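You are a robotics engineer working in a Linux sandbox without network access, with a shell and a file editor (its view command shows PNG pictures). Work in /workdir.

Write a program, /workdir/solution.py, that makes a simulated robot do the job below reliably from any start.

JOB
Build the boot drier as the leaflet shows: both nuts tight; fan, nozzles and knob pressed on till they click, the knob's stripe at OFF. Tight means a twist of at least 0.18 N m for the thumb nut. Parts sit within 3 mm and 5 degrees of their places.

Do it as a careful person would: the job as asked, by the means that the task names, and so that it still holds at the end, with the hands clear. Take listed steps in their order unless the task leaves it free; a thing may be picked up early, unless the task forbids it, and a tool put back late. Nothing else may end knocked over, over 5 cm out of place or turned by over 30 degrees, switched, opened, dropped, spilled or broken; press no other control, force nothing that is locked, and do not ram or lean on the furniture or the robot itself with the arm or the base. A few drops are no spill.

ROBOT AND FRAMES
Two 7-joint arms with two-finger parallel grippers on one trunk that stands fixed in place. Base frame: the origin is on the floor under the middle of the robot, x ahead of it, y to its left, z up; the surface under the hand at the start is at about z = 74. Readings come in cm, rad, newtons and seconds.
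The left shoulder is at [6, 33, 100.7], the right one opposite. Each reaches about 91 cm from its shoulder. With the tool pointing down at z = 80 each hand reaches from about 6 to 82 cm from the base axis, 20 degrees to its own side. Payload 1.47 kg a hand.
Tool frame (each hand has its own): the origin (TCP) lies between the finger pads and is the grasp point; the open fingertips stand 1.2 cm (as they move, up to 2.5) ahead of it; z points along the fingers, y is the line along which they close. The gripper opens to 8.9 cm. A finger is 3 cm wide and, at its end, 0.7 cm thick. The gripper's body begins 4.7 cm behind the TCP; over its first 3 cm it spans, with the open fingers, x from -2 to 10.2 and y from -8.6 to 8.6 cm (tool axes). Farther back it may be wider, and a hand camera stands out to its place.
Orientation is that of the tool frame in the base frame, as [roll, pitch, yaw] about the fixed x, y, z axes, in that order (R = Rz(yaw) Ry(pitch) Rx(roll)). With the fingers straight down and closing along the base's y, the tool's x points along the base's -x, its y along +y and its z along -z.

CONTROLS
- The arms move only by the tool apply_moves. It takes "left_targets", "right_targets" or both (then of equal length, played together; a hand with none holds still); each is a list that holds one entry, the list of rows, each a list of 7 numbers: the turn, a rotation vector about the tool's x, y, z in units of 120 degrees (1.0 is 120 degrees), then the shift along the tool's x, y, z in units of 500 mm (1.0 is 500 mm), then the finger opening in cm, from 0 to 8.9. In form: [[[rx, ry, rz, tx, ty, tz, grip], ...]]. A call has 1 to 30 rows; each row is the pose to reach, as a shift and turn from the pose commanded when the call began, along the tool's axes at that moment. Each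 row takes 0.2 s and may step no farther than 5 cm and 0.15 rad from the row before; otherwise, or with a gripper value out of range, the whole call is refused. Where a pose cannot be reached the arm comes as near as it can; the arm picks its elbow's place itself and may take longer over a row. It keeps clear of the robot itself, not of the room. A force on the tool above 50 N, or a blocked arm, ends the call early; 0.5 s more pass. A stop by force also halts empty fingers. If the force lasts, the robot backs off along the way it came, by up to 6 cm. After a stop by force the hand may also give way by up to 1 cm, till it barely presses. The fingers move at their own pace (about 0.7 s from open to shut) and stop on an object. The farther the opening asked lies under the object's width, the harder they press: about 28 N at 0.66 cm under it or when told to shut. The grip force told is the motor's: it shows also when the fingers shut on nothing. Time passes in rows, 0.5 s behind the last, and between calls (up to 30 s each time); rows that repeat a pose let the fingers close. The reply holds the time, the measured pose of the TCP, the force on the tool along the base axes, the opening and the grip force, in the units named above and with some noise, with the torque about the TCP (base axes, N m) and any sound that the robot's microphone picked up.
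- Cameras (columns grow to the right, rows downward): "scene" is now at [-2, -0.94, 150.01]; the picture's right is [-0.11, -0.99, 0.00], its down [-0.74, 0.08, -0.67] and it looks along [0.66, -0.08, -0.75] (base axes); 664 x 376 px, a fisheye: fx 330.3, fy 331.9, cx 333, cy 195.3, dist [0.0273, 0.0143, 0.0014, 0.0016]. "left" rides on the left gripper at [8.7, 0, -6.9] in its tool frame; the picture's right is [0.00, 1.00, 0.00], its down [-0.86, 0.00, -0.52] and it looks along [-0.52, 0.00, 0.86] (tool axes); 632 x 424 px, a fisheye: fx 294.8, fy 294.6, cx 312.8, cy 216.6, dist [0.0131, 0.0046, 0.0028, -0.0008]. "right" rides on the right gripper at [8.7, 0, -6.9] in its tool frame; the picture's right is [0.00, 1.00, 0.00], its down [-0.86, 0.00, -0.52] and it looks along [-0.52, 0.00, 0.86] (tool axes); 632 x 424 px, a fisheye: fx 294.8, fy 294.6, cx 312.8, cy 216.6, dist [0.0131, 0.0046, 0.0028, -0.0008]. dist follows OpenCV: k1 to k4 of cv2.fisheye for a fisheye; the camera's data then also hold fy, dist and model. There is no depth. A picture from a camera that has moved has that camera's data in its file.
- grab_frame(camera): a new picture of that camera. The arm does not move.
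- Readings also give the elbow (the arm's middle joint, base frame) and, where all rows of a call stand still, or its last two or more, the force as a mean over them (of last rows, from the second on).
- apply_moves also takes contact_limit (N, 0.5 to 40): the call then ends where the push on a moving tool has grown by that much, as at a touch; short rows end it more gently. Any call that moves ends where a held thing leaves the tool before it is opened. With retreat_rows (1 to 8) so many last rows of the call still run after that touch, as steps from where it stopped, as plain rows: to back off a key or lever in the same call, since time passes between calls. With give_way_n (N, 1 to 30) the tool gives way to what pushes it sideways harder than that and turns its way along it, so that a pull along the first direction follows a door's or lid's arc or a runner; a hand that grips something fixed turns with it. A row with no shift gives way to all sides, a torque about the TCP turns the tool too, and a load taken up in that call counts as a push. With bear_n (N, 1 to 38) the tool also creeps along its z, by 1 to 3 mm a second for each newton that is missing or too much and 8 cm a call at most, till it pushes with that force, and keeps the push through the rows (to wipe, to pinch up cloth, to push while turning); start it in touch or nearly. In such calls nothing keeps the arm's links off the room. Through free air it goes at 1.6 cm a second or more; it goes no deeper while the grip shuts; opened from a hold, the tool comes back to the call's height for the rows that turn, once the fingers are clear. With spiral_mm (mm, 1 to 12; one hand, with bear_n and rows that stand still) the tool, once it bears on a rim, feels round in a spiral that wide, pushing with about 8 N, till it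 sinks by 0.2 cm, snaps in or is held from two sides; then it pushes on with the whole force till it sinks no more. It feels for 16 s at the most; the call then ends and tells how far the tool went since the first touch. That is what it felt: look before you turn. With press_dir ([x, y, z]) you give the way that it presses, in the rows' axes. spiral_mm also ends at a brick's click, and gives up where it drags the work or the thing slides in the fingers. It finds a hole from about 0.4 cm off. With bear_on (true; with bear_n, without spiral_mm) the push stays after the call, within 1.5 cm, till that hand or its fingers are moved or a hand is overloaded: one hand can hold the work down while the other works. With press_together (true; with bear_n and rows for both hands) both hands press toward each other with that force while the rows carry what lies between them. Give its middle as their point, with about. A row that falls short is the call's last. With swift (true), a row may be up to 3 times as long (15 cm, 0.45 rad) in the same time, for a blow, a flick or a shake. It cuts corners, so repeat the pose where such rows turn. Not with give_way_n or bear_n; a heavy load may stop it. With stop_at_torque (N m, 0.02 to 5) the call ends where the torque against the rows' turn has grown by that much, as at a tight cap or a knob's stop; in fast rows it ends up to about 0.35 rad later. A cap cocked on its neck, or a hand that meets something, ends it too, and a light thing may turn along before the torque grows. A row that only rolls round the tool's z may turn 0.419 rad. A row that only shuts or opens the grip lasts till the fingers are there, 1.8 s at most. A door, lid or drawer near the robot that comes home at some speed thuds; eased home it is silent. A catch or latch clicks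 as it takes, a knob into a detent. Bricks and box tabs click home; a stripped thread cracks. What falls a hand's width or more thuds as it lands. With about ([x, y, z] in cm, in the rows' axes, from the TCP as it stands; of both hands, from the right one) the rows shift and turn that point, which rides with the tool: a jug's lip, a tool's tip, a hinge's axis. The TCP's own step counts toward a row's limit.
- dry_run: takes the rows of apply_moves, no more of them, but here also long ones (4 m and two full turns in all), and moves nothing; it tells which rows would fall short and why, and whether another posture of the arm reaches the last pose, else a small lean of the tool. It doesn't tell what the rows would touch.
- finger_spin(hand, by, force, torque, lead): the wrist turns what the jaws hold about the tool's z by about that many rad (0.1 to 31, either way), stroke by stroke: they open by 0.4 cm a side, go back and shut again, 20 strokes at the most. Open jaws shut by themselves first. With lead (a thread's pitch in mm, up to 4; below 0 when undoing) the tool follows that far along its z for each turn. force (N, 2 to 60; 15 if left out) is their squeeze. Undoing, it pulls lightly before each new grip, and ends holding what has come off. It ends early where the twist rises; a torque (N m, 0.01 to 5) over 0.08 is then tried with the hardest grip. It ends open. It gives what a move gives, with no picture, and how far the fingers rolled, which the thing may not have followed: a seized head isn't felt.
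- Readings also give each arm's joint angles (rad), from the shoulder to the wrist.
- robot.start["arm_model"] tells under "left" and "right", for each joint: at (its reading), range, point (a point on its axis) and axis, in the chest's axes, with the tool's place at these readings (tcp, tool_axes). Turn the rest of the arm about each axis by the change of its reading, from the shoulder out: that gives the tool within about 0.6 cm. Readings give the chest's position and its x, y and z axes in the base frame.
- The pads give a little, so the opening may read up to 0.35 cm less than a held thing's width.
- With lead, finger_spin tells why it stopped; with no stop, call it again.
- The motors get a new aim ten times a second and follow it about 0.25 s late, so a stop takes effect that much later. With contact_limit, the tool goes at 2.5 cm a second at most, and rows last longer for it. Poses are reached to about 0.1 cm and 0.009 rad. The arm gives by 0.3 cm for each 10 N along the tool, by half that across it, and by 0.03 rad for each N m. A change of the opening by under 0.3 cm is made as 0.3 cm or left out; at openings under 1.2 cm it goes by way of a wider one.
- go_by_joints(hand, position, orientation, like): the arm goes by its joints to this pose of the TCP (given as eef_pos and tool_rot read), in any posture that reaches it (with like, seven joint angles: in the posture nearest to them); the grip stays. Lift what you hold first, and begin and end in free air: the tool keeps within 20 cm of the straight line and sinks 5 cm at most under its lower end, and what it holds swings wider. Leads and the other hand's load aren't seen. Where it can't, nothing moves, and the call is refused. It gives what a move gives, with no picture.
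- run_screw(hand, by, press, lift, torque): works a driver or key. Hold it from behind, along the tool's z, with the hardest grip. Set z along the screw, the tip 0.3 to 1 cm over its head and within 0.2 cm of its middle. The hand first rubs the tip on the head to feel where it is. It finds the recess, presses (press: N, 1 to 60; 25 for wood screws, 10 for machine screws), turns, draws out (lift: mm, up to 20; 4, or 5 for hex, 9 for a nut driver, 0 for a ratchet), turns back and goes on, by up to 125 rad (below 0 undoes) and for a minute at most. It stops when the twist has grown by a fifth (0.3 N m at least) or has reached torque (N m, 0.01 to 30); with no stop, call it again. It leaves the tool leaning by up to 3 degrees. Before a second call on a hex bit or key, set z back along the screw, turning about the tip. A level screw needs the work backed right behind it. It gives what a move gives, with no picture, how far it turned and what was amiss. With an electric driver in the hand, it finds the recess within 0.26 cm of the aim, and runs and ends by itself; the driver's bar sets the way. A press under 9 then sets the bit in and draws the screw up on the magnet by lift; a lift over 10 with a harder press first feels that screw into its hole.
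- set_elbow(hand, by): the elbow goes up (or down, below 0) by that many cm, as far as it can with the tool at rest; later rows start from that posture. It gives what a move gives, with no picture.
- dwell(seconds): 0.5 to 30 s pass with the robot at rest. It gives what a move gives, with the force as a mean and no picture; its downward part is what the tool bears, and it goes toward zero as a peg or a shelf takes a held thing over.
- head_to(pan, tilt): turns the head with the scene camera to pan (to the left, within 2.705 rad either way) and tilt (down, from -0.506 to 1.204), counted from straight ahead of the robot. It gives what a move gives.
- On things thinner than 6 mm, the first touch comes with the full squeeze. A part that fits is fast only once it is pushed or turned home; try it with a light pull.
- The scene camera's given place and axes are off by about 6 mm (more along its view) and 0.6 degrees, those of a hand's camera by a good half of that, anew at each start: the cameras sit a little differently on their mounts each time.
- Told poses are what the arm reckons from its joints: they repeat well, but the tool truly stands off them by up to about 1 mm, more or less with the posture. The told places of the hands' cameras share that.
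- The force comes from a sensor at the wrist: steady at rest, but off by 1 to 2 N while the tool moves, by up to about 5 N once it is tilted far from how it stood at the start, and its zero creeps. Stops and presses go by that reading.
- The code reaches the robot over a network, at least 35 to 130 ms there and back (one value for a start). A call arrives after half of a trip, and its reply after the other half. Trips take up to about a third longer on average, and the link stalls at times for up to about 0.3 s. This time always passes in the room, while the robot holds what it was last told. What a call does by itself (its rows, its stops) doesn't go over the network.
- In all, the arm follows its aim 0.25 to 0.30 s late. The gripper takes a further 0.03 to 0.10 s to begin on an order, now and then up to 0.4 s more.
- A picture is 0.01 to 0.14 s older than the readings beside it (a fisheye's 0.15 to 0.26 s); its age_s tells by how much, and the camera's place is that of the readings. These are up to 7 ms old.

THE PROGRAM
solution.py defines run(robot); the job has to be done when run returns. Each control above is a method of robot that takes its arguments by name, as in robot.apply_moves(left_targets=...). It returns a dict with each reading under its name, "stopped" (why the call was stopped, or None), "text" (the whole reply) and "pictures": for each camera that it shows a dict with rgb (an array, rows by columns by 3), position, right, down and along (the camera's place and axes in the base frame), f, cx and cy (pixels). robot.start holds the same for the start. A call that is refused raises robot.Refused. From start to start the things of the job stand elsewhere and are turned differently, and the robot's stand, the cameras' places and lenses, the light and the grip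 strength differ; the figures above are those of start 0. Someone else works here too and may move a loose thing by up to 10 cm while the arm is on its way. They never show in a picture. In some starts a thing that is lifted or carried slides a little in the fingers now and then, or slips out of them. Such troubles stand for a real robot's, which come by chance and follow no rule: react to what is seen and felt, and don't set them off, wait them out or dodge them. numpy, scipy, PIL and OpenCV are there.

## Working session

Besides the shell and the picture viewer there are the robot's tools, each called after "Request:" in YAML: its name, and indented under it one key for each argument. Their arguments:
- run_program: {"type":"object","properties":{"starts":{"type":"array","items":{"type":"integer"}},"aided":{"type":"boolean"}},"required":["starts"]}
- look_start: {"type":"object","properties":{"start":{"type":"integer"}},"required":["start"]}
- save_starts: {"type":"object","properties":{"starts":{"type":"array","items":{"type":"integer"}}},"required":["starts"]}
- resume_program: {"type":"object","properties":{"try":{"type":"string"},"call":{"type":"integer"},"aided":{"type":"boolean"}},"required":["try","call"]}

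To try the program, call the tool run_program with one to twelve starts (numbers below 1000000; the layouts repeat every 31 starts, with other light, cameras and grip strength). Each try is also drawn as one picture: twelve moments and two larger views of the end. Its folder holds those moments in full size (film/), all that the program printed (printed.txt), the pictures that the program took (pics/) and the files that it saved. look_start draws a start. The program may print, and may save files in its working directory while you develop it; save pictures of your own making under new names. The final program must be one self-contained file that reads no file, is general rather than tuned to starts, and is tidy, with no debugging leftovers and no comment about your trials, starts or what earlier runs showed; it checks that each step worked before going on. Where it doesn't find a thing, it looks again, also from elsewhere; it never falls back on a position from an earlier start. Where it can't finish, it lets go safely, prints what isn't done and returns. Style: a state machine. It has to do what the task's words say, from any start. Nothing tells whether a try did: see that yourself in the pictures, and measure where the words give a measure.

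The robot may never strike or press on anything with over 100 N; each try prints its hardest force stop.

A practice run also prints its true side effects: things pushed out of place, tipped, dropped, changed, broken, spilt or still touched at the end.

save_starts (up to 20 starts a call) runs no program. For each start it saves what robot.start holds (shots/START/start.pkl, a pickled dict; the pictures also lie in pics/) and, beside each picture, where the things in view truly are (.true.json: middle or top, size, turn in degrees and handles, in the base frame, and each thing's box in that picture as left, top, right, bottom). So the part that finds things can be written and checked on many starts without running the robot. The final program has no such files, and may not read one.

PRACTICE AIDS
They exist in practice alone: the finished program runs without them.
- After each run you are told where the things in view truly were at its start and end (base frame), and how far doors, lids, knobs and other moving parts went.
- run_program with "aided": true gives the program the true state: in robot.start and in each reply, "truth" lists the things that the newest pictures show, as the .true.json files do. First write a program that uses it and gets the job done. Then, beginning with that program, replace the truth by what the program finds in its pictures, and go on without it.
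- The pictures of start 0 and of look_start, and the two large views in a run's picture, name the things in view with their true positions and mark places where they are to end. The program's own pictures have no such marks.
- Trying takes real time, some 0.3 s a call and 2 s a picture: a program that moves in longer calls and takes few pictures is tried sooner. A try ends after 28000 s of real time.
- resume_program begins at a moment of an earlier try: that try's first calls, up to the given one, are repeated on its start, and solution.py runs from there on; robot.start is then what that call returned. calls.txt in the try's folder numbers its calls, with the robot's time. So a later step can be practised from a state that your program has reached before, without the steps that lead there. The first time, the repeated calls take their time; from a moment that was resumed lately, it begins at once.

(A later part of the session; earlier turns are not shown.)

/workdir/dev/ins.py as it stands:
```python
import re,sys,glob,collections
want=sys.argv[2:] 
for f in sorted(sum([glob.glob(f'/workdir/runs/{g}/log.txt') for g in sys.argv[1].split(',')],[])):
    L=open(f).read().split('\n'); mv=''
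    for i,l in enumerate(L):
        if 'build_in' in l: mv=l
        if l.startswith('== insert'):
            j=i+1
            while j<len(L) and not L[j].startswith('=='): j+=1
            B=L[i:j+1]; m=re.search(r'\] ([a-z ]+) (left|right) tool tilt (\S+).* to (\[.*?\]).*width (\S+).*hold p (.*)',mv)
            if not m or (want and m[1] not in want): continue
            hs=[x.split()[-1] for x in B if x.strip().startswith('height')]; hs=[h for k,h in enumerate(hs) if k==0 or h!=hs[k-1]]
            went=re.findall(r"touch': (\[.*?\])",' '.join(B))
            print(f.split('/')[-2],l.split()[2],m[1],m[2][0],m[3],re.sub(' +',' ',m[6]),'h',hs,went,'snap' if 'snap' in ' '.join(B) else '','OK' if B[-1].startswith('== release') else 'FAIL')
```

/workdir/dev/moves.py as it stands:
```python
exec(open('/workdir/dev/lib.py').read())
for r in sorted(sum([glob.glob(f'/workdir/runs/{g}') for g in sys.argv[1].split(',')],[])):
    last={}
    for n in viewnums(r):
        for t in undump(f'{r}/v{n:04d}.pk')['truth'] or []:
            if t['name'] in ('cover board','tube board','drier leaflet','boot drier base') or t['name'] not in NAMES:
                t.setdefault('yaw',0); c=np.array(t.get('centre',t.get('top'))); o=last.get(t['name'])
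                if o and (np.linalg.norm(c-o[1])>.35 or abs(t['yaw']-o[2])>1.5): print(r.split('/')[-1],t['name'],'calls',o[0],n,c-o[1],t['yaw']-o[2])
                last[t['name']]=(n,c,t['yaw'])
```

Request:
run_program:
  starts: [21,22,23,24,25,26,30,0,7,13,18,1]
  aided: true

```text
start 21: the program ran to its end; ended at 1348 s after 491 calls; force stops 0; side effects: none; picture: runs/020_start21/film.png
truly, at the start (base frame, cm): boot drier base middle [53.3, -5.1, 77.8], turned -176.0 degrees; charcoal filter middle [54.4, 38.8, 77.1], turned 1.0 degrees; charcoal filter middle [41.5, 36.2, 77.1], turned -16.0 degrees; drier cover middle [67.5, 22.1, 77.1], turned -92.0 degrees; short air tube middle [72.0, -41.6, 80.0], turned -33.0 degrees; long air tube middle [69.2, -22.9, 82.5], turned -87.0 degrees; short air tube middle [52.3, -36.8, 80.0], turned -169.0 degrees; long air tube middle [69.6, -29.9, 82.5], turned -87.0 degrees; fan wheel middle [51.6, 16.4, 76.6], turned 93.0 degrees; thumb nut middle [64.8, -41.7, 75.6], turned -156.0 degrees; thumb nut middle [67.8, -35.6, 75.6], turned -152.0 degrees; air nozzle middle [52.6, -21.3, 76.7], turned -76.0 degrees; air nozzle middle [43.8, -21.8, 76.7], turned -93.0 degrees; air nozzle middle [55.6, -26.8, 76.7], turned -112.0 degrees; air nozzle middle [46.6, -30.6, 77.3], turned -87.0 degrees; timer knob middle [46.4, -40.3, 75.9], turned -44.0 degrees
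truly, at the end (base frame, cm): boot drier base middle [53.3, -5.2, 77.8], turned -177.0 degrees; drier cover middle [53.5, -7.7, 81.0], turned 3.0 degrees; short air tube middle [58.3, -3.2, 85.2], turned -66.0 degrees; long air tube middle [58.7, -11.6, 87.7], turned -60.0 degrees; short air tube middle [48.2, -3.8, 85.2], turned 62.0 degrees; long air tube middle [48.8, -12.1, 87.7], turned -131.0 degrees; thumb nut middle [63.2, -7.1, 80.8], turned 161.0 degrees; thumb nut middle [43.6, -8.2, 80.8], turned -65.0 degrees; air nozzle middle [48.2, -3.8, 91.5], turned 162.0 degrees; air nozzle middle [58.2, -3.2, 91.5], turned 166.0 degrees; air nozzle middle [48.8, -12.2, 96.5], turned -52.0 degrees; air nozzle middle [58.7, -11.6, 96.5], turned -34.0 degrees; timer knob middle [45.8, 2.1, 79.0], turned -176.0 degrees; tube board middle [58.1, -31.0, 75.3], turned -87.0 degrees
The boot drier is built.
sim 1348s calls 490 cpu 279 wall 3565 rss 219MB

start 22: the program ran to its end; ended at 1521 s after 605 calls; force stops 0; side effects: none; picture: runs/020_start22/film.png
truly, at the start (base frame, cm): boot drier base middle [64.5, -0.8, 77.8], turned 11.0 degrees; charcoal filter middle [60.2, 22.5, 77.1], turned 2.0 degrees; charcoal filter middle [51.0, 30.0, 77.1], turned 0.0 degrees; drier cover middle [70.0, 26.0, 77.1], turned -90.0 degrees; short air tube middle [66.9, -16.9, 79.1], turned -116.0 degrees; long air tube middle [74.0, -23.5, 82.5], turned -90.0 degrees; short air tube middle [50.4, -47.4, 79.1], turned -125.0 degrees; long air tube middle [74.0, -30.5, 82.5], turned -90.0 degrees; fan wheel middle [54.0, 17.7, 76.6], turned -90.0 degrees; thumb nut middle [73.5, -47.3, 74.7], turned 91.0 degrees; thumb nut middle [65.1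, -38.8, 75.6], turned -89.0 degrees; air nozzle middle [58.5, -20.6, 76.7], turned -56.0 degrees; air nozzle middle [47.6, -20.6, 76.7], turned -67.0 degrees; air nozzle middle [59.8, -32.4, 76.7], turned -103.0 degrees; air nozzle middle [51.0, -30.0, 77.3], turned -90.0 degrees; timer knob middle [56.8, -38.0, 75.9], turned -72.0 degrees
truly, at the end (base frame, cm): boot drier base middle [60.7, 0.5, 77.8], turned 14.0 degrees; drier cover middle [60.1, 2.9, 81.0], turned 14.0 degrees; short air tube middle [66.0, 0.1, 85.2], turned -78.0 degrees; long air tube middle [63.9, 8.2, 87.7], turned -69.0 degrees; short air tube middle [56.3, -2.4, 85.2], turned 44.0 degrees; long air tube middle [54.2, 5.8, 87.7], turned -59.0 degrees; thumb nut middle [69.6, 5.4, 80.8], turned 99.0 degrees; thumb nut middle [50.6, 0.5, 80.8], turned -82.0 degrees; air nozzle middle [54.2, 5.8, 96.5], turned 92.0 degrees; air nozzle middle [63.9, 8.3, 96.6], turned 74.0 degrees; air nozzle middle [66.0, 0.1, 91.5], turned -63.0 degrees; air nozzle middle [56.3, -2.4, 91.5], turned -13.0 degrees; timer knob middle [69.4, -5.2, 79.0], turned 14.0 degrees
Snag in carry: the right arm stopped: stopped (right hand): the held thing left the tool; the commanded pose is now the measured one
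Snag in pick: the right arm stopped: stopped in row 3 (right hand): the force on the tool changed by as much as was asked; the commanded pose now lies on the row's line, as far along as the tool got
Snag in carry: the left arm stopped: stopped in row 9 (left hand): the held thing left the tool; the commanded pose is now the measured one
The boot drier is built.
sim 1521s calls 605 cpu 329 wall 3856 rss 221MB

start 23: the program ran to its end; ended at 1285 s after 467 calls; force stops 0; side effects: none; picture: runs/020_start23/film.png
truly, at the start (base frame, cm): boot drier base middle [47.4, -2.6, 77.8], turned 177.0 degrees; charcoal filter middle [47.5, 30.0, 77.1], turned 0.0 degrees; charcoal filter middle [41.0, 30.0, 77.1], turned 0.0 degrees; drier cover middle [60.0, 26.0, 77.1], turned -90.0 degrees; short air tube middle [55.7, -22.3, 80.0], turned -91.0 degrees; long air tube middle [62.7, -22.4, 82.5], turned -91.0 degrees; short air tube middle [61.9, -47.0, 79.1], turned -113.0 degrees; long air tube middle [62.6, -29.4, 82.5], turned -91.0 degrees; fan wheel middle [42.4, 14.9, 76.6], turned 123.0 degrees; thumb nut middle [57.9, -34.4, 75.6], turned 73.0 degrees; thumb nut middle [48.5, -36.8, 75.6], turned -126.0 degrees; air nozzle middle [47.9, -21.1, 76.7], turned 155.0 degrees; air nozzle middle [39.7, -21.6, 77.3], turned -91.0 degrees; air nozzle middle [46.6, -28.7, 77.3], turned -91.0 degrees; air nozzle middle [41.0, -28.9, 76.7], turned -93.0 degrees; timer knob middle [44.4, -48.7, 75.0], turned -2.0 degrees
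truly, at the end (base frame, cm): boot drier base middle [47.0, -2.9, 77.8], turned 177.0 degrees; drier cover middle [47.0, -5.4, 81.0], turned -3.0 degrees; short air tube middle [42.2, -0.9, 85.2], turned 40.0 degrees; long air tube middle [41.8, -9.3, 87.7], turned -58.0 degrees; short air tube middle [52.2, -1.4, 85.2], turned -109.0 degrees; long air tube middle [51.7, -9.9, 87.7], turned -70.0 degrees; thumb nut middle [37.1, -4.8, 80.8], turned 59.0 degrees; thumb nut middle [56.7, -5.9, 80.8], turned -106.0 degrees; air nozzle middle [41.8, -9.3, 96.5], turned -31.0 degrees; air nozzle middle [42.2, -0.9, 91.5], turned -119.0 degrees; air nozzle middle [51.7, -9.9, 96.5], turned -79.0 degrees; air nozzle middle [52.2, -1.4, 91.5], turned 142.0 degrees; timer knob middle [40.5, 5.2, 79.0], turned 177.0 degrees; tube board middle [51.1, -29.8, 75.3], turned -91.0 degrees; cover board middle [52.5, 26.0, 74.9], turned -90.0 degrees
The boot drier is built.
sim 1285s calls 466 cpu 256 wall 3461 rss 217MB

start 24: the program ran to its end; ended at 1497 s after 574 calls; force stops 0; side effects: none; picture: runs/020_start24/film.png
truly, at the start (base frame, cm): boot drier base middle [60.9, 10.5, 77.8], turned 92.0 degrees; charcoal filter middle [52.5, 45.0, 77.1], turned 0.0 degrees; charcoal filter middle [48.6, 53.1, 77.1], turned -173.0 degrees; drier cover middle [65.0, 41.0, 77.1], turned -90.0 degrees; short air tube middle [61.4, -7.9, 80.0], turned -90.0 degrees; long air tube middle [68.4, -7.9, 82.5], turned -90.0 degrees; short air tube middle [61.4, -14.9, 80.0], turned -90.0 degrees; long air tube middle [68.4, -14.9, 82.5], turned -90.0 degrees; fan wheel middle [43.8, 30.5, 76.6], turned -96.0 degrees; thumb nut middle [53.9, -24.2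, 75.6], turned -125.0 degrees; thumb nut middle [60.0, -32.3, 74.7], turned -171.0 degrees; air nozzle middle [48.8, -1.3, 75.8], turned 69.0 degrees; air nozzle middle [39.5, -5.7, 76.2], turned -143.0 degrees; air nozzle middle [55.5, -14.7, 76.6], turned 164.0 degrees; air nozzle middle [45.4, -14.3, 77.3], turned -90.0 degrees; timer knob middle [52.3, -32.6, 75.0], turned 94.0 degrees
truly, at the end (base frame, cm): boot drier base middle [60.7, 10.3, 77.8], turned 92.0 degrees; drier cover middle [58.2, 10.3, 81.0], turned 92.0 degrees; short air tube middle [62.3, 15.4, 85.2], turned -130.0 degrees; long air tube middle [53.9, 15.2, 87.7], turned -31.0 degrees; short air tube middle [62.6, 5.4, 85.2], turned 167.0 degrees; long air tube middle [54.2, 5.2, 87.7], turned -73.0 degrees; thumb nut middle [57.9, 20.1, 80.8], turned 162.0 degrees; thumb nut middle [58.5, 0.5, 80.8], turned -159.0 degrees; air nozzle middle [62.3, 15.4, 91.5], turned -36.0 degrees; air nozzle middle [54.2, 5.2, 96.5], turned -58.0 degrees; air nozzle middle [62.6, 5.4, 91.5], turned -96.0 degrees; air nozzle middle [53.9, 15.2, 96.5], turned -72.0 degrees; timer knob middle [68.2, 17.6, 79.0], turned 97.0 degrees; cover board middle [57.5, 41.0, 74.9], turned -90.0 degrees
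Snag in pick: the fingers missed the fan
The boot drier is built.
sim 1497s calls 574 cpu 306 wall 3868 rss 219MB

start 25: the program ran to its end; ended at 1275 s after 474 calls; force stops 0; side effects: none; picture: runs/020_start25/film.png
truly, at the start (base frame, cm): boot drier base middle [47.1, -7.6, 77.8], turned -18.0 degrees; charcoal filter middle [47.5, 25.0, 77.1], turned 0.0 degrees; charcoal filter middle [40.7, 34.5, 77.1], turned 24.0 degrees; drier cover middle [59.8, 31.3, 76.9], turned -100.0 degrees; short air tube middle [37.9, -41.5, 80.0], turned 151.0 degrees; long air tube middle [64.0, -28.5, 82.5], turned -90.0 degrees; short air tube middle [46.6, -52.6, 79.1], turned 62.0 degrees; long air tube middle [64.0, -35.5, 82.5], turned -90.0 degrees; fan wheel middle [44.0, 12.7, 76.6], turned -90.0 degrees; thumb nut middle [51.0, -43.3, 75.6], turned 4.0 degrees; thumb nut middle [55.3, -53.3, 74.7], turned -132.0 degrees; air nozzle middle [49.5, -24.6, 76.7], turned -149.0 degrees; air nozzle middle [37.2, -25.6, 76.7], turned -162.0 degrees; air nozzle middle [51.7, -34.7, 76.6], turned -11.0 degrees; air nozzle middle [44.0, -36.7, 76.7], turned -116.0 degrees; timer knob middle [56.9, -44.4, 75.9], turned 95.0 degrees
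truly, at the end (base frame, cm): boot drier base middle [47.0, -7.6, 77.8], turned -18.0 degrees; drier cover middle [47.9, -5.3, 81.0], turned -18.0 degrees; short air tube middle [41.9, -7.8, 85.2], turned 161.0 degrees; long air tube middle [44.4, 0.2, 87.7], turned 30.0 degrees; short air tube middle [51.4, -10.8, 85.2], turned 109.0 degrees; long air tube middle [54.0, -2.8, 87.7], turned -85.0 degrees; thumb nut middle [57.1, -8.3, 80.8], turned 29.0 degrees; thumb nut middle [38.5, -2.3, 80.8], turned -86.0 degrees; air nozzle middle [51.4, -10.8, 91.5], turned -75.0 degrees; air nozzle middle [44.4, 0.2, 96.5], turned -77.0 degrees; air nozzle middle [41.9, -7.8, 91.5], turned -62.0 degrees; air nozzle middle [54.0, -2.8, 96.5], turned -55.0 degrees; timer knob middle [51.3, -17.1, 79.0], turned -18.0 degrees; tube board middle [52.5, -36.0, 75.3], turned -90.0 degrees
The boot drier is built.
sim 1274s calls 474 cpu 266 wall 3362 rss 220MB

start 26: the program ran to its end; ended at 1262 s after 483 calls; force stops 0; side effects: none; picture: runs/020_start26/film.png
truly, at the start (base frame, cm): boot drier base middle [64.7, -9.9, 77.8], turned -86.0 degrees; charcoal filter middle [62.2, 23.6, 77.1], turned -3.0 degrees; charcoal filter middle [55.7, 23.9, 77.1], turned -3.0 degrees; drier cover middle [76.5, 22.1, 77.1], turned -87.0 degrees; short air tube middle [72.0, -28.5, 80.0], turned -90.0 degrees; long air tube middle [79.0, -28.5, 82.5], turned -90.0 degrees; short air tube middle [62.4, -52.4, 79.1], turned 71.0 degrees; long air tube middle [79.0, -35.5, 82.5], turned -90.0 degrees; fan wheel middle [55.9, 8.9, 76.6], turned -114.0 degrees; thumb nut middle [55.9, -33.1, 75.6], turned 146.0 degrees; thumb nut middle [63.3, -41.0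, 75.6], turned -82.0 degrees; air nozzle middle [63.0, -28.0, 77.3], turned -90.0 degrees; air nozzle middle [56.0, -28.0, 77.3], turned -90.0 degrees; air nozzle middle [63.5, -33.6, 76.7], turned 116.0 degrees; air nozzle middle [54.6, -44.1, 76.7], turned -9.0 degrees; timer knob middle [56.1, -50.6, 75.0], turned -109.0 degrees
truly, at the end (base frame, cm): boot drier base middle [64.6, -10.1, 77.8], turned -87.0 degrees; drier cover middle [67.1, -10.1, 81.0], turned -87.0 degrees; short air tube middle [62.7, -5.2, 85.2], turned -59.0 degrees; long air tube middle [71.0, -4.8, 87.7], turned -82.0 degrees; short air tube middle [63.2, -15.3, 85.2], turned 161.0 degrees; long air tube middle [71.6, -14.8, 87.7], turned -97.0 degrees; thumb nut middle [66.5, -0.2, 80.8], turned -142.0 degrees; thumb nut middle [67.6, -19.8, 80.8], turned -70.0 degrees; air nozzle middle [62.7, -5.2, 91.5], turned 25.0 degrees; air nozzle middle [63.2, -15.3, 91.5], turned -74.0 degrees; air nozzle middle [71.6, -14.9, 96.5], turned -42.0 degrees; air nozzle middle [71.0, -4.8, 96.5], turned 127.0 degrees; timer knob middle [57.3, -17.5, 79.0], turned -87.0 degrees
The boot drier is built.
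sim 1262s calls 482 cpu 248 wall 3363 rss 217MB

start 30: the program ran to its end; ended at 1318 s after 496 calls; force stops 0; side effects: none; picture: runs/020_start30/film.png
truly, at the start (base frame, cm): boot drier base middle [52.9, -2.5, 77.8], turned -106.0 degrees; charcoal filter middle [41.8, 30.8, 77.1], turned 4.0 degrees; charcoal filter middle [35.4, 30.4, 77.1], turned 4.0 degrees; drier cover middle [54.6, 27.6, 77.1], turned -86.0 degrees; short air tube middle [51.6, -23.0, 80.0], turned -89.0 degrees; long air tube middle [58.6, -22.9, 82.5], turned -89.0 degrees; short air tube middle [45.2, -46.0, 79.1], turned 82.0 degrees; long air tube middle [58.7, -29.9, 82.5], turned -89.0 degrees; fan wheel middle [39.2, 18.3, 76.6], turned -86.0 degrees; thumb nut middle [38.3, -46.1, 74.7], turned -46.0 degrees; thumb nut middle [45.4, -39.6, 75.6], turned 75.0 degrees; air nozzle middle [44.1, -21.4, 76.7], turned 30.0 degrees; air nozzle middle [32.8, -25.6, 76.7], turned -58.0 degrees; air nozzle middle [43.4, -31.9, 76.7], turned 7.0 degrees; air nozzle middle [39.8, -38.0, 76.7], turned 48.0 degrees; timer knob middle [51.1, -47.1, 75.0], turned 114.0 degrees
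truly, at the end (base frame, cm): boot drier base middle [52.3, -3.0, 77.8], turned -107.0 degrees; drier cover middle [54.7, -3.8, 81.0], turned -108.0 degrees; short air tube middle [52.2, 2.2, 85.2], turned -168.0 degrees; long air tube middle [57.2, -9.8, 87.7], turned -108.0 degrees; short air tube middle [49.2, -7.2, 85.2], turned -124.0 degrees; long air tube middle [60.3, -0.3, 87.7], turned -102.0 degrees; thumb nut middle [51.8, -13.1, 80.8], turned -60.0 degrees; thumb nut middle [57.7, 5.6, 80.8], turned 24.0 degrees; air nozzle middle [60.2, -0.3, 96.5], turned 16.0 degrees; air nozzle middle [52.2, 2.2, 91.5], turned 85.0 degrees; air nozzle middle [49.2, -7.3, 91.5], turned -66.0 degrees; air nozzle middle [57.2, -9.8, 96.5], turned -67.0 degrees; timer knob middle [42.9, -7.4, 79.0], turned -108.0 degrees; tube board middle [47.2, -30.5, 75.3], turned -89.0 degrees; cover board middle [47.1, 27.1, 74.9], turned -86.0 degrees
The boot drier is built.
sim 1318s calls 495 cpu 256 wall 3517 rss 216MB

start 0: the program ran to its end; ended at 1461 s after 558 calls; force stops 0; side effects: none; picture: runs/020_start0/film.png
truly, at the start (base frame, cm): boot drier base middle [52.2, -2.1, 77.8], turned 90.0 degrees; charcoal filter middle [49.2, 35.0, 77.1], turned -172.0 degrees; charcoal filter middle [37.9, 29.8, 74.9], turned -180.0 degrees; drier cover middle [65.0, 26.0, 77.1], turned -90.0 degrees; short air tube middle [60.0, -15.2, 78.6], turned -172.0 degrees; long air tube middle [69.0, -23.5, 82.5], turned -90.0 degrees; short air tube middle [48.2, -48.5, 79.1], turned -84.0 degrees; long air tube middle [69.0, -30.5, 82.5], turned -90.0 degrees; fan wheel middle [46.6, 16.6, 76.6], turned -173.0 degrees; thumb nut middle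 [65.1, -44.4, 75.2], turned 178.0 degrees; thumb nut middle [52.5, -43.9, 74.9], turned -4.0 degrees; air nozzle middle [53.0, -23.0, 77.3], turned -90.0 degrees; air nozzle middle [46.0, -23.0, 77.3], turned -90.0 degrees; air nozzle middle [57.0, -37.0, 76.7], turned 80.0 degrees; air nozzle middle [51.4, -30.9, 76.7], turned 25.0 degrees; timer knob middle [49.5, -39.0, 75.9], turned -125.0 degrees
truly, at the end (base frame, cm): boot drier base middle [52.0, -2.1, 77.8], turned 90.0 degrees; drier cover middle [49.6, -2.1, 81.0], turned -90.0 degrees; short air tube middle [53.8, 2.9, 85.2], turned -151.0 degrees; long air tube middle [45.4, 3.0, 87.7], turned 26.0 degrees; short air tube middle [53.7, -7.1, 85.2], turned 176.0 degrees; long air tube middle [45.4, -7.1, 87.7], turned -30.0 degrees; thumb nut middle [49.6, 7.7, 80.8], turned 100.0 degrees; thumb nut middle [49.4, -11.9, 80.8], turned -74.0 degrees; air nozzle middle [53.7, -7.1, 91.5], turned -107.0 degrees; air nozzle middle [53.8, 2.9, 91.5], turned -117.0 degrees; air nozzle middle [45.4, 3.0, 96.5], turned -18.0 degrees; air nozzle middle [45.4, -7.1, 96.5], turned -85.0 degrees; timer knob middle [59.7, 4.8, 79.0], turned 89.0 degrees; tube board middle [57.5, -31.0, 75.3], turned -90.0 degrees
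The boot drier is built.
sim 1460s calls 555 cpu 275 wall 3737 rss 220MB

start 7: the program ran to its end; ended at 1674 s after 657 calls; force stops 0; side effects: none; picture: runs/020_start7/film.png
truly, at the start (base frame, cm): boot drier base middle [46.9, 2.8, 77.8], turned -20.0 degrees; charcoal filter middle [47.5, 35.0, 77.1], turned 0.0 degrees; charcoal filter middle [41.0, 35.0, 77.1], turned 0.0 degrees; drier cover middle [60.0, 31.0, 77.1], turned -90.0 degrees; short air tube middle [57.0, -18.5, 80.0], turned -90.0 degrees; long air tube middle [64.0, -18.5, 82.5], turned -90.0 degrees; short air tube middle [48.1, -42.2, 79.1], turned -44.0 degrees; long air tube middle [64.0, -25.5, 82.5], turned -90.0 degrees; fan wheel middle [44.0, 22.7, 76.6], turned -90.0 degrees; thumb nut middle [45.2, -34.7, 75.6], turned -13.0 degrees; thumb nut middle [55.3, -40.5, 74.7], turned -8.0 degrees; air nozzle middle [48.7, -10.9, 76.4], turned 73.0 degrees; air nozzle middle [38.1, -15.3, 76.7], turned -8.0 degrees; air nozzle middle [48.0, -25.0, 77.3], turned -90.0 degrees; air nozzle middle [41.6, -26.0, 76.7], turned 2.0 degrees; timer knob middle [50.1, -30.8, 75.9], turned 54.0 degrees
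truly, at the end (base frame, cm): boot drier base middle [46.4, 2.7, 77.8], turned -19.0 degrees; drier cover middle [47.2, 5.0, 81.0], turned -19.0 degrees; short air tube middle [50.6, -0.6, 85.2], turned -56.0 degrees; long air tube middle [43.9, 10.7, 87.7], turned 46.0 degrees; short air tube middle [41.2, 2.7, 85.2], turned -176.0 degrees; long air tube middle [53.3, 7.4, 87.7], turned -67.0 degrees; thumb nut middle [56.5, 1.9, 80.8], turned -71.0 degrees; thumb nut middle [37.9, 8.2, 80.8], turned -148.0 degrees; air nozzle middle [43.9, 10.6, 96.5], turned 133.0 degrees; air nozzle middle [53.3, 7.4, 96.5], turned -82.0 degrees; air nozzle middle [50.6, -0.6, 91.5], turned -64.0 degrees; air nozzle middle [41.2, 2.7, 91.5], turned -105.0 degrees; timer knob middle [50.5, -6.8, 79.0], turned -12.0 degrees; cover board middle [52.5, 31.0, 74.9], turned -90.0 degrees; tube board middle [52.5, -26.0, 75.3], turned -90.0 degrees
Snag in carry: the right arm stopped: stopped (right hand): the held thing left the tool; the commanded pose is now the measured one
Snag in carry: the right arm stopped: stopped in row 2 (right hand): the held thing left the tool; the commanded pose is now the measured one
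The boot drier is built.
sim 1674s calls 657 cpu 411 wall 4336 rss 222MB

start 13: the program ran to its end; ended at 1353 s after 500 calls; force stops 0; side effects: none; picture: runs/020_start13/film.png
truly, at the start (base frame, cm): boot drier base middle [54.7, -7.4, 77.8], turned -86.0 degrees; charcoal filter middle [47.5, 25.0, 77.1], turned 0.0 degrees; charcoal filter middle [39.0, 32.0, 77.1], turned 142.0 degrees; drier cover middle [60.2, 23.1, 77.1], turned 82.0 degrees; short air tube middle [57.0, -28.5, 80.0], turned -90.0 degrees; long air tube middle [64.0, -28.5, 82.5], turned -90.0 degrees; short air tube middle [52.4, -45.1, 80.0], turned 31.0 degrees; long air tube middle [64.0, -35.5, 82.5], turned -90.0 degrees; fan wheel middle [38.8, 11.4, 76.6], turned -152.0 degrees; thumb nut middle [45.2, -46.7, 75.6], turned -131.0 degrees; thumb nut middle [47.1, -53.0, 74.7], turned 55.0 degrees; air nozzle middle [44.3, -21.0, 75.7], turned 86.0 degrees; air nozzle middle [37.5, -25.4, 76.7], turned 51.0 degrees; air nozzle middle [44.4, -29.7, 76.7], turned -74.0 degrees; air nozzle middle [41.0, -35.0, 77.3], turned -90.0 degrees; timer knob middle [46.0, -41.2, 75.9], turned 152.0 degrees
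truly, at the end (base frame, cm): boot drier base middle [54.7, -7.4, 77.8], turned -87.0 degrees; drier cover middle [57.3, -7.3, 81.0], turned 93.0 degrees; short air tube middle [52.8, -2.5, 85.2], turned -117.0 degrees; long air tube middle [61.2, -2.0, 87.7], turned -124.0 degrees; short air tube middle [53.4, -12.5, 85.2], turned -174.0 degrees; long air tube middle [61.8, -12.0, 87.7], turned -141.0 degrees; thumb nut middle [56.6, 2.5, 80.8], turned 8.0 degrees; thumb nut middle [57.8, -17.0, 80.8], turned 39.0 degrees; air nozzle middle [53.4, -12.5, 91.5], turned -11.0 degrees; air nozzle middle [52.8, -2.5, 91.5], turned 79.0 degrees; air nozzle middle [61.2, -2.0, 96.5], turned 135.0 degrees; air nozzle middle [61.8, -12.0, 96.5], turned 69.0 degrees; timer knob middle [47.5, -14.9, 79.0], turned -88.0 degrees; tube board middle [52.5, -36.0, 75.3], turned -90.0 degrees
The boot drier is built.
sim 1353s calls 498 cpu 239 wall 3556 rss 220MB

start 18: the program ran to its end; ended at 1468 s after 568 calls; force stops 0; side effects: none; picture: runs/020_start18/film.png
truly, at the start (base frame, cm): boot drier base middle [56.4, -7.6, 77.8], turned -91.0 degrees; charcoal filter middle [57.5, 25.0, 77.1], turned 0.0 degrees; charcoal filter middle [43.4, 23.2, 74.7], turned -167.0 degrees; drier cover middle [70.0, 21.0, 77.1], turned -90.0 degrees; short air tube middle [67.0, -28.5, 80.0], turned -90.0 degrees; long air tube middle [74.0, -28.5, 82.5], turned -90.0 degrees; short air tube middle [68.7, -54.5, 75.4], turned 179.0 degrees; long air tube middle [74.0, -35.5, 82.5], turned -90.0 degrees; fan wheel middle [56.0, 10.6, 76.6], turned 100.0 degrees; thumb nut middle [65.1, -53.1, 74.7], turned 162.0 degrees; thumb nut middle [61.1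, -40.8, 75.6], turned 106.0 degrees; air nozzle middle [60.6, -21.5, 75.7], turned 80.0 degrees; air nozzle middle [52.4, -24.2, 76.6], turned 29.0 degrees; air nozzle middle [61.9, -30.6, 76.7], turned 0.0 degrees; air nozzle middle [50.2, -37.4, 76.7], turned 19.0 degrees; timer knob middle [59.9, -52.6, 75.0], turned -26.0 degrees
truly, at the end (base frame, cm): boot drier base middle [56.4, -7.6, 77.8], turned -91.0 degrees; drier cover middle [58.9, -7.8, 81.0], turned -91.0 degrees; short air tube middle [54.8, -2.7, 85.2], turned -65.0 degrees; long air tube middle [63.2, -2.9, 87.7], turned -112.0 degrees; short air tube middle [54.6, -12.6, 85.2], turned -1.0 degrees; long air tube middle [63.0, -12.8, 87.7], turned -106.0 degrees; thumb nut middle [59.1, 2.1, 80.8], turned 163.0 degrees; thumb nut middle [58.8, -17.5, 80.8], turned 91.0 degrees; air nozzle middle [63.1, -2.7, 96.6], turned 23.0 degrees; air nozzle middle [63.0, -12.8, 96.5], turned -105.0 degrees; air nozzle middle [54.7, -2.7, 91.5], turned 141.0 degrees; air nozzle middle [54.6, -12.7, 91.5], turned -55.0 degrees; timer knob middle [48.6, -14.5, 79.0], turned -91.0 degrees
Snag in carry: the right arm stopped: stopped (right hand): the held thing left the tool; the commanded pose is now the measured one
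The boot drier is built.
sim 1468s calls 567 cpu 316 wall 3821 rss 221MB

start 1: the program ran to its end; ended at 1362 s after 485 calls; force stops 0; side effects: none; picture: runs/020_start1/film.png
truly, at the start (base frame, cm): boot drier base middle [56.8, -2.8, 77.8], turned 97.0 degrees; charcoal filter middle [52.1, 30.0, 77.1], turned 5.0 degrees; charcoal filter middle [41.6, 33.6, 77.1], turned 17.0 degrees; drier cover middle [64.9, 27.1, 77.1], turned -85.0 degrees; short air tube middle [62.0, -23.5, 80.0], turned -90.0 degrees; long air tube middle [69.0, -23.5, 82.5], turned -90.0 degrees; short air tube middle [68.5, -48.5, 79.1], turned 67.0 degrees; long air tube middle [69.0, -30.5, 82.5], turned -90.0 degrees; fan wheel middle [49.8, 17.4, 76.6], turned -85.0 degrees; thumb nut middle [48.7, -31.0, 75.6], turned 163.0 degrees; thumb nut middle [69.3, -42.7, 75.6], turned -90.0 degrees; air nozzle middle [56.7, -20.3, 76.7], turned -101.0 degrees; air nozzle middle [42.5, -22.7, 76.7], turned -170.0 degrees; air nozzle middle [54.2, -27.2, 76.7], turned 8.0 degrees; air nozzle middle [50.1, -37.8, 76.7], turned -169.0 degrees; timer knob middle [56.4, -45.6, 75.0], turned 79.0 degrees
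truly, at the end (base frame, cm): boot drier base middle [56.2, -2.7, 77.8], turned 96.0 degrees; drier cover middle [53.7, -3.0, 81.0], turned -84.0 degrees; short air tube middle [57.4, 2.4, 85.2], turned 1.0 degrees; long air tube middle [49.1, 1.5, 87.7], turned -5.0 degrees; short air tube middle [58.5, -7.5, 85.2], turned -143.0 degrees; long air tube middle [50.1, -8.5, 87.7], turned -53.0 degrees; thumb nut middle [54.8, -12.7, 80.8], turned 170.0 degrees; thumb nut middle [52.7, 6.8, 80.8], turned -146.0 degrees; air nozzle middle [57.4, 2.4, 91.5], turned -65.0 degrees; air nozzle middle [58.5, -7.5, 91.5], turned -6.0 degrees; air nozzle middle [49.1, 1.5, 96.5], turned -173.0 degrees; air nozzle middle [50.1, -8.5, 96.5], turned -55.0 degrees; timer knob middle [63.1, 5.1, 79.0], turned 96.0 degrees; tube board middle [57.5, -31.0, 75.3], turned -90.0 degrees
The boot drier is built.
sim 1362s calls 485 cpu 255 wall 3630 rss 221MB
```

```bash
cd /workdir; for s in 24 7; do echo "--- $s"; grep -B12 -A14 "== true_up" runs/020_start$s/log.txt | cut -c1-230; done; grep -h -A2 "== true_up" runs/020_*/log.txt | grep stripe | cut -c1-200
```

```text
--- 24
    confirm [0.2s] True sup [0.53, 0.53] moved [-0.1  -0.09 -0.01] drier [60.77 10.46 78.24] tilt 0.0 yaw 92.0 | err [-0.03  0.06] true tilt 0 yaw 92.0
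      #290 868s apply r {'contact_limit': 6} p[67.84 17.58 83.28] F[-1.4  0.2 -0.3] w2.75    
    refit_load [0.8s] sup 0.63 best 0.81 shift [-0.02  0.   -0.01] turn [ 0.05  0.32 -0.1 ] knob [68.19 17.69 80.83] tilt 0.4 yaw 100.6 | err [-0.01 -0.01  0.03] true tilt 0 yaw 101.0
    confirm [0.2s] True sup [0.54, 0.54] moved [ 0.01 -0.06 -0.02] drier [60.77 10.4  78.23] tilt 0.1 yaw 91.9 | err [-0.03  0.  ] true tilt 0 yaw 92.0
      #292 870s apply r {'contact_limit': 6} p[67.88 17.51 82.71] F[-1.2 -0.2 -0.5] w2.75    
== insert #292 870s cpu 214 wall 2497
      #293 873s apply r {'contact_limit': 3} p[67.86 17.56 81.96] F[-1.1  0.6 -0.6] w2.75    
      #294 875s apply r {'contact_limit': 3} p[67.95 17.59 81.61] F[-1.6  0.   0.4] w2.75   stopped in row 6 (right hand): the force on the tool changed by as much as was asked; the commanded pose now lies on the row's line, as fa
    height [0.0s] 0.23
    height [0.0s] 0.23
      #295 877s apply r {'bear_n': 27} p[68.12 17.67 81.02] F[-12.7 -10.9  26.5] w2.75  {'heard': 'snap'}  
      #296 878s apply r  p[68.09 17.65 81.01] F[ 4.9  2.4 13.6] w2.75 q[ 0.78  1.09 -0.1   1.02 -0.27  0.56  0.67]   
== true_up #296 878s cpu 214 wall 2518
    stripe knob [68.48 17.79 78.57] tilt 1.5 yaw 95.7 | err [ 0.28  0.09 -0.43] true tilt 0 yaw 98.0 [92.0]
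      #298 880s apply r {'stop_at_torque': 0.15} p[68.09 17.66 81.01] F[-0.5  0.7  0.2] w2.75   stopped in row 2 (right hand): the torque grew by the amount asked; the commanded pose is now the measured one 
    stripe knob [68.48 17.78 78.57] tilt 1.4 yaw 94.5 | err [ 0.28  0.08 -0.43] true tilt 0 yaw 97.0 [92.0]
== release #299 880s cpu 214 wall 2527
      #300 881s apply r  p[68.08 17.66 81.  ] F[-1.4  0.1  0. ] w3.88 q[ 0.79  1.1  -0.12  1.   -0.27  0.58  0.7 ]   
      #301 882s apply r  p[65.35 16.9  85.77] F[-1.5  0.  -0.3] w3.88 q[ 0.82  0.9  -0.13  1.22 -0.29  0.56  0.72]   
== verify #301 882s cpu 214 wall 2531
    confirm [0.2s] True sup [0.65, 0.65] moved [ 0.01  0.06 -0.02] drier [60.78 10.46 78.23] tilt 0.1 yaw 91.9 | err [-0.02  0.06] true tilt 0 yaw 92.0
    seen_height [0.4s] 0.43 sup [0.65, 0.65, 0.66, 0.67, 0.68, 0.66] knob [68.25 17.71 78.93] tilt 0.1 yaw 91.9 | err [ 0.05  0.01 -0.07] true tilt 0 yaw 97.0
== inspect #302 882s cpu 215 wall 2534
      #303 884s apply r  p[65.34 16.88 85.67] F[-1.5  0.  -0.4] w8.87 q[ 0.82  0.9  -0.13  1.22 -0.29  0.56  0.72]   
      #304 886s apply r  p[ 65.33  16.83 100.65] F[-1.5 -0.1 -0.1] w8.87 q[ 0.81  0.77 -0.09  1.01 -0.24  0.89  0.61]   
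      #305 889s go_by r  p[ 68.41 -22.01  98.02] F[-0.7  0.3 -0.6] w8.87 q[ 0.1   0.56 -0.    1.25  0.21  1.31  1.62]   
      #306 890s apply r {'contact_limit': 8} p[ 68.47 -21.98  95.98] F[-0.1  0.5 -0.1] w8.87    
--- 7
    confirm [0.3s] True sup [0.55, 0.55] moved [0.14 0.06 0.01] drier [46.41  2.79 78.26] tilt 0.0 yaw -19.5
      #342 1064s apply l {'contact_limit': 6} p[50.43 -7.29 83.22] F[ 0.4 -0.4  0.3] w2.75    
    refit_load [0.6s] sup 0.56 best 0.66 shift [ 0.01 -0.01 -0.02] turn [-0.02 -0.07 -0.12] knob [50.41 -6.79 80.93] tilt 0.1 yaw -10.7
    confirm [0.3s] True sup [0.53, 0.54] moved [ 0.   -0.01  0.02] drier [46.42  2.78 78.27] tilt 0.1 yaw -19.5
      #344 1066s apply l {'contact_limit': 6} p[50.47 -7.31 82.58] F[ 0.4 -0.4  0.1] w2.75    
== insert #344 1066s cpu 286 wall 3044
      #345 1069s apply l {'contact_limit': 3} p[50.46 -7.32 81.84] F[0.3 0.  0.2] w2.75    
      #346 1071s apply l {'contact_limit': 3} p[50.46 -7.34 81.48] F[ 0.2 -0.3  0.3] w2.75   stopped in row 5 (left hand): the force on the tool changed by as much as was asked; the commanded pose now lies on the row's line, as fa
    height [0.0s] 0.22
    height [0.0s] 0.22
      #347 1073s apply l {'bear_n': 27} p[50.52 -7.35 81.31] F[-11.    9.8  27.2] w2.75  {'heard': 'snap'}  
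      #348 1074s apply l  p[50.51 -7.34 81.31] F[-1.5  2.8 12.3] w2.75 q[ 0.79  0.76  0.02  1.38 -0.22  1.2  -0.69]   
== true_up #348 1074s cpu 286 wall 3069
    stripe knob [50.5  -6.84 79.02] tilt 0.4 yaw -17.0 []
== release #349 1074s cpu 286 wall 3071
      #350 1076s apply l  p[50.5  -7.34 81.31] F[ 0.  -0.2  0.3] w3.84 q[ 0.79  0.75  0.02  1.38 -0.22  1.2  -0.69]   
      #351 1077s apply l  p[50.24 -8.68 85.86] F[-0.3 -0.2 -0.2] w3.84 q[ 0.8   0.73  0.03  1.28 -0.21  1.32 -0.71]   
      #352 1078s apply l  p[50.47 -8.83 86.6 ] F[ 0.2 -0.3  0. ] w3.84 q[ 0.81  0.74  0.03  1.25 -0.21  1.35 -0.7 ]   
== verify #352 1078s cpu 286 wall 3079
    confirm [0.3s] True sup [0.59, 0.59] moved [ 0.04 -0.01  0.01] drier [46.45  2.77 78.26] tilt 0.0 yaw -19.5
    seen_height [0.5s] 0.06 sup [0.59, 0.59, 0.5, 0.5, 0.26, 0.25] knob [50.48 -6.82 78.96] tilt 0.0 yaw -19.5
== inspect #353 1078s cpu 287 wall 3081
      #354 1082s go_by l  p[ 38.09  45.92 110.03] F[-0.2 -0.3  0.6] w3.84 q[-0.38 -0.44 -0.01  2.08 -0.    1.5  -0.39]   
      #355 1085s go_by r  p[ 63.92 -32.43  96.  ] F[-0.2 -0.4  0.7] w8.87 q[-0.06  0.38 -0.01  1.57  0.22  1.21  1.43]   
      #357 1088s go_by r  p[ 65.64 -24.37  97.59] F[-0.4 -0.1  0. ] w8.87 q[ 0.09  0.34  0.04  1.61  0.06  1.05 -0.42]   
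    find_again [0.9s] True moved [ 0.06 -0.07 -0.  ] long tube [ 63.91 -25.44  82.5 ] tilt 0.0 yaw 3.7
== inspect #358 1088s cpu 288 wall 3102
    stripe knob [59.86  4.71 79.04] tilt 0.5 yaw 89.4 | err [ 0.16 -0.09  0.04] true tilt 0 yaw 89.0 [90.0]
    stripe knob [63.11  5.06 78.96] tilt 1.8 yaw 96.1 | err [ 0.01 -0.04 -0.04] true tilt 1 yaw 96.0 [96.0]
    stripe knob [ 47.53 -14.83  79.04] tilt 0.7 yaw -86.9 | err [0.03 0.07 0.04] true tilt 0 yaw -88.0 [-87.0]
    stripe knob [ 48.65 -14.5   79.05] tilt 1.8 yaw -90.5 | err [0.05 0.   0.05] true tilt 1 yaw -91.0 [-91.0]
    stripe knob [45.75  2.16 79.11] tilt 0.3 yaw -176.6 | err [-0.05  0.06  0.11] true tilt 0 yaw -176.0 [-177.0]
    stripe knob [69.35 -5.21 78.92] tilt 0.2 yaw 14.2 | err [ 0.05 -0.01 -0.08] true tilt 2 yaw 14.0 [14.0]
    stripe knob [40.39  5.19 79.05] tilt 0.2 yaw 175.9 | err [-0.11 -0.01  0.05] true tilt 1 yaw 177.0 [177.0]
    stripe knob [68.48 17.79 78.57] tilt 1.5 yaw 95.7 | err [ 0.28  0.09 -0.43] true tilt 0 yaw 98.0 [92.0]
    stripe knob [ 51.37 -17.08  78.99] tilt 0.3 yaw -17.4 | err [ 0.07  0.02 -0.01] true tilt 0 yaw -18.0 [-18.0]
    stripe knob [ 57.29 -17.55  78.98] tilt 0.6 yaw -87.3 | err [-0.01 -0.05 -0.02] true tilt 0 yaw -87.0 [-87.0]
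    stripe knob [42.88 -7.33 78.99] tilt 0.4 yaw -107.6 | err [-0.02  0.07 -0.01] true tilt 0 yaw -108.0 [-107.0]
    stripe knob [50.5  -6.84 79.02] tilt 0.4 yaw -17.0 []
```

```bash
cd /workdir && grep -n "SNAG" runs/020_*/log.txt | cut -c1-200; python3 dev/ins.py '020_*' | grep -E "FAIL" | cut -c1-200; python3 dev/ins.py '020_*' | awk '{k=$3; n[k]++; if ($0 ~ /\[.\[/) s[k]++} END{for(k in n) print k,n[k],s[k]}'; python3 dev/moves.py '020_*' | cut -c1-250
```

```text
runs/020_start18/log.txt:58:!! SNAG the right arm stopped: stopped (right hand): the held thing left the tool; the commanded pose is now the measured one
runs/020_start22/log.txt:451:!! SNAG the right arm stopped: stopped (right hand): the held thing left the tool; the commanded pose is now the measured one
runs/020_start22/log.txt:490:!! SNAG the right arm stopped: stopped in row 3 (right hand): the force on the tool changed by as much as was asked; the commanded pose now lies on the row's line, as far 
runs/020_start22/log.txt:538:!! SNAG the left arm stopped: stopped in row 9 (left hand): the held thing left the tool; the commanded pose is now the measured one
runs/020_start24/log.txt:75:!! SNAG the fingers missed the fan
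runs/020_start7/log.txt:366:!! SNAG the right arm stopped: stopped (right hand): the held thing left the tool; the commanded pose is now the measured one
runs/020_start7/log.txt:743:!! SNAG the right arm stopped: stopped in row 2 (right hand): the held thing left the tool; the commanded pose is now the measured one
020_start0 #295 knob r 0/0 [0. 0. 3.38] h ['0.22'] [] snap FAIL
020_start0 #349 long tube r 15/15 [ 0.25 0. 13.14] h ['2.45', '2.39'] ['[-0.6, -0.07, -0.07]']  FAIL
020_start1 #219 knob r 0/0 [ 0. -0. 3.38] h ['0.78'] ['[-0.13, -0.06, -0.11]'] snap FAIL
020_start13 #244 knob r 15/15 [ 0.09 -0.53 3.31] h ['0.17'] [] snap FAIL
020_start18 #308 knob r 0/0 [0. 0. 3.38] h ['0.49'] ['[-0.11, 0.11, -0.11]'] snap FAIL
020_start18 #478 nozzle l 15/75 [1.67 0. 3.25] h ['1.27', '1.28'] ['[-0.17, 0.05, -0.01]']  FAIL
020_start21 #244 knob r 0/0 [ 0. -0. 3.38] h ['1.01'] ['[-0.24, 0.0, -0.86]'] snap FAIL
020_start22 #224 knob r 0/0 [-0. 0. 3.38] h ['0.09'] [] snap FAIL
020_start22 #538 nozzle l 15/75 [1.67 0. 3.25] h ['1.75', '1.71'] ['[-0.1, 0.16, -0.01]']  FAIL
020_start23 #219 knob r 0/0 [ 0. -0. 3.38] h ['0.95'] ['[-0.18, -0.06, -0.86]'] snap FAIL
020_start24 #137 filter l 0/0 [-0. -3.5 5.3] h ['4.59'] []  FAIL
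020_start24 #144 filter l 0/0 [-0. -3.5 5.3] h ['4.63'] []  FAIL
020_start24 #292 knob r 30/30 [-0.09 0.51 3.4 ] h ['0.23'] [] snap FAIL
020_start24 #398 short tube l 15/15 [0.25 0. 8.14] h ['2.77', '0.38', '0.41'] ['[-0.12, -0.18, -2.39]', '[-0.23, -0.22, 0.04]']  FAIL
020_start24 #481 nozzle r 5/75 [1.67 0. 3.25] h ['1.41', '1.42'] ['[-0.12, 0.14, 0.0]']  FAIL
020_start25 #238 knob r 0/0 [ 0. -0. 3.38] h ['0.18'] [] snap FAIL
020_start26 #240 knob r 0/0 [-0. 0. 3.38] h ['0.20'] [] snap FAIL
020_start30 #95 filter l 30/30 [0. 0.9 5.06] h ['4.78'] []  FAIL
020_start30 #102 filter l 30/30 [0. 0.9 5.06] h ['4.84'] []  FAIL
020_start30 #246 knob r 15/15 [ 0.09 -0.53 3.31] h ['0.14'] [] snap FAIL
020_start7 #98 filter l 0/0 [-0. -3.5 5.3] h ['4.73'] []  FAIL
020_start7 #105 filter l 0/0 [-0. -3.5 5.3] h ['4.77'] []  FAIL
020_start7 #344 knob l 20/15 [ 0.09 -0.53 3.31] h ['0.22'] [] snap FAIL
020_start7 #482 nozzle r 0/0 [-0. 0. 4.02] h ['1.45', '1.44'] ['[-0.14, 0.15, -0.01]']  FAIL
fan 12 5
nut 24 8
short 25 6
long 25 3
knob 12 4
filter 30 2
nozzle 52 52
cover 12 
020_start1 boot drier base calls 45 55 [-0.5  0.2  0. ] -1.0
020_start22 boot drier base calls 30 40 [-3.8  1.4  0. ] 3.0
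020_start23 boot drier base calls 181 189 [-0.2 -0.3  0. ] 1.0
020_start30 boot drier base calls 42 52 [-0.1 -0.4  0. ] -1.0
020_start30 boot drier base calls 108 117 [-0.3  0.2  0. ] 0.0
020_start7 boot drier base calls 43 597 [-0.5 -0.1  0. ] 1.0
```

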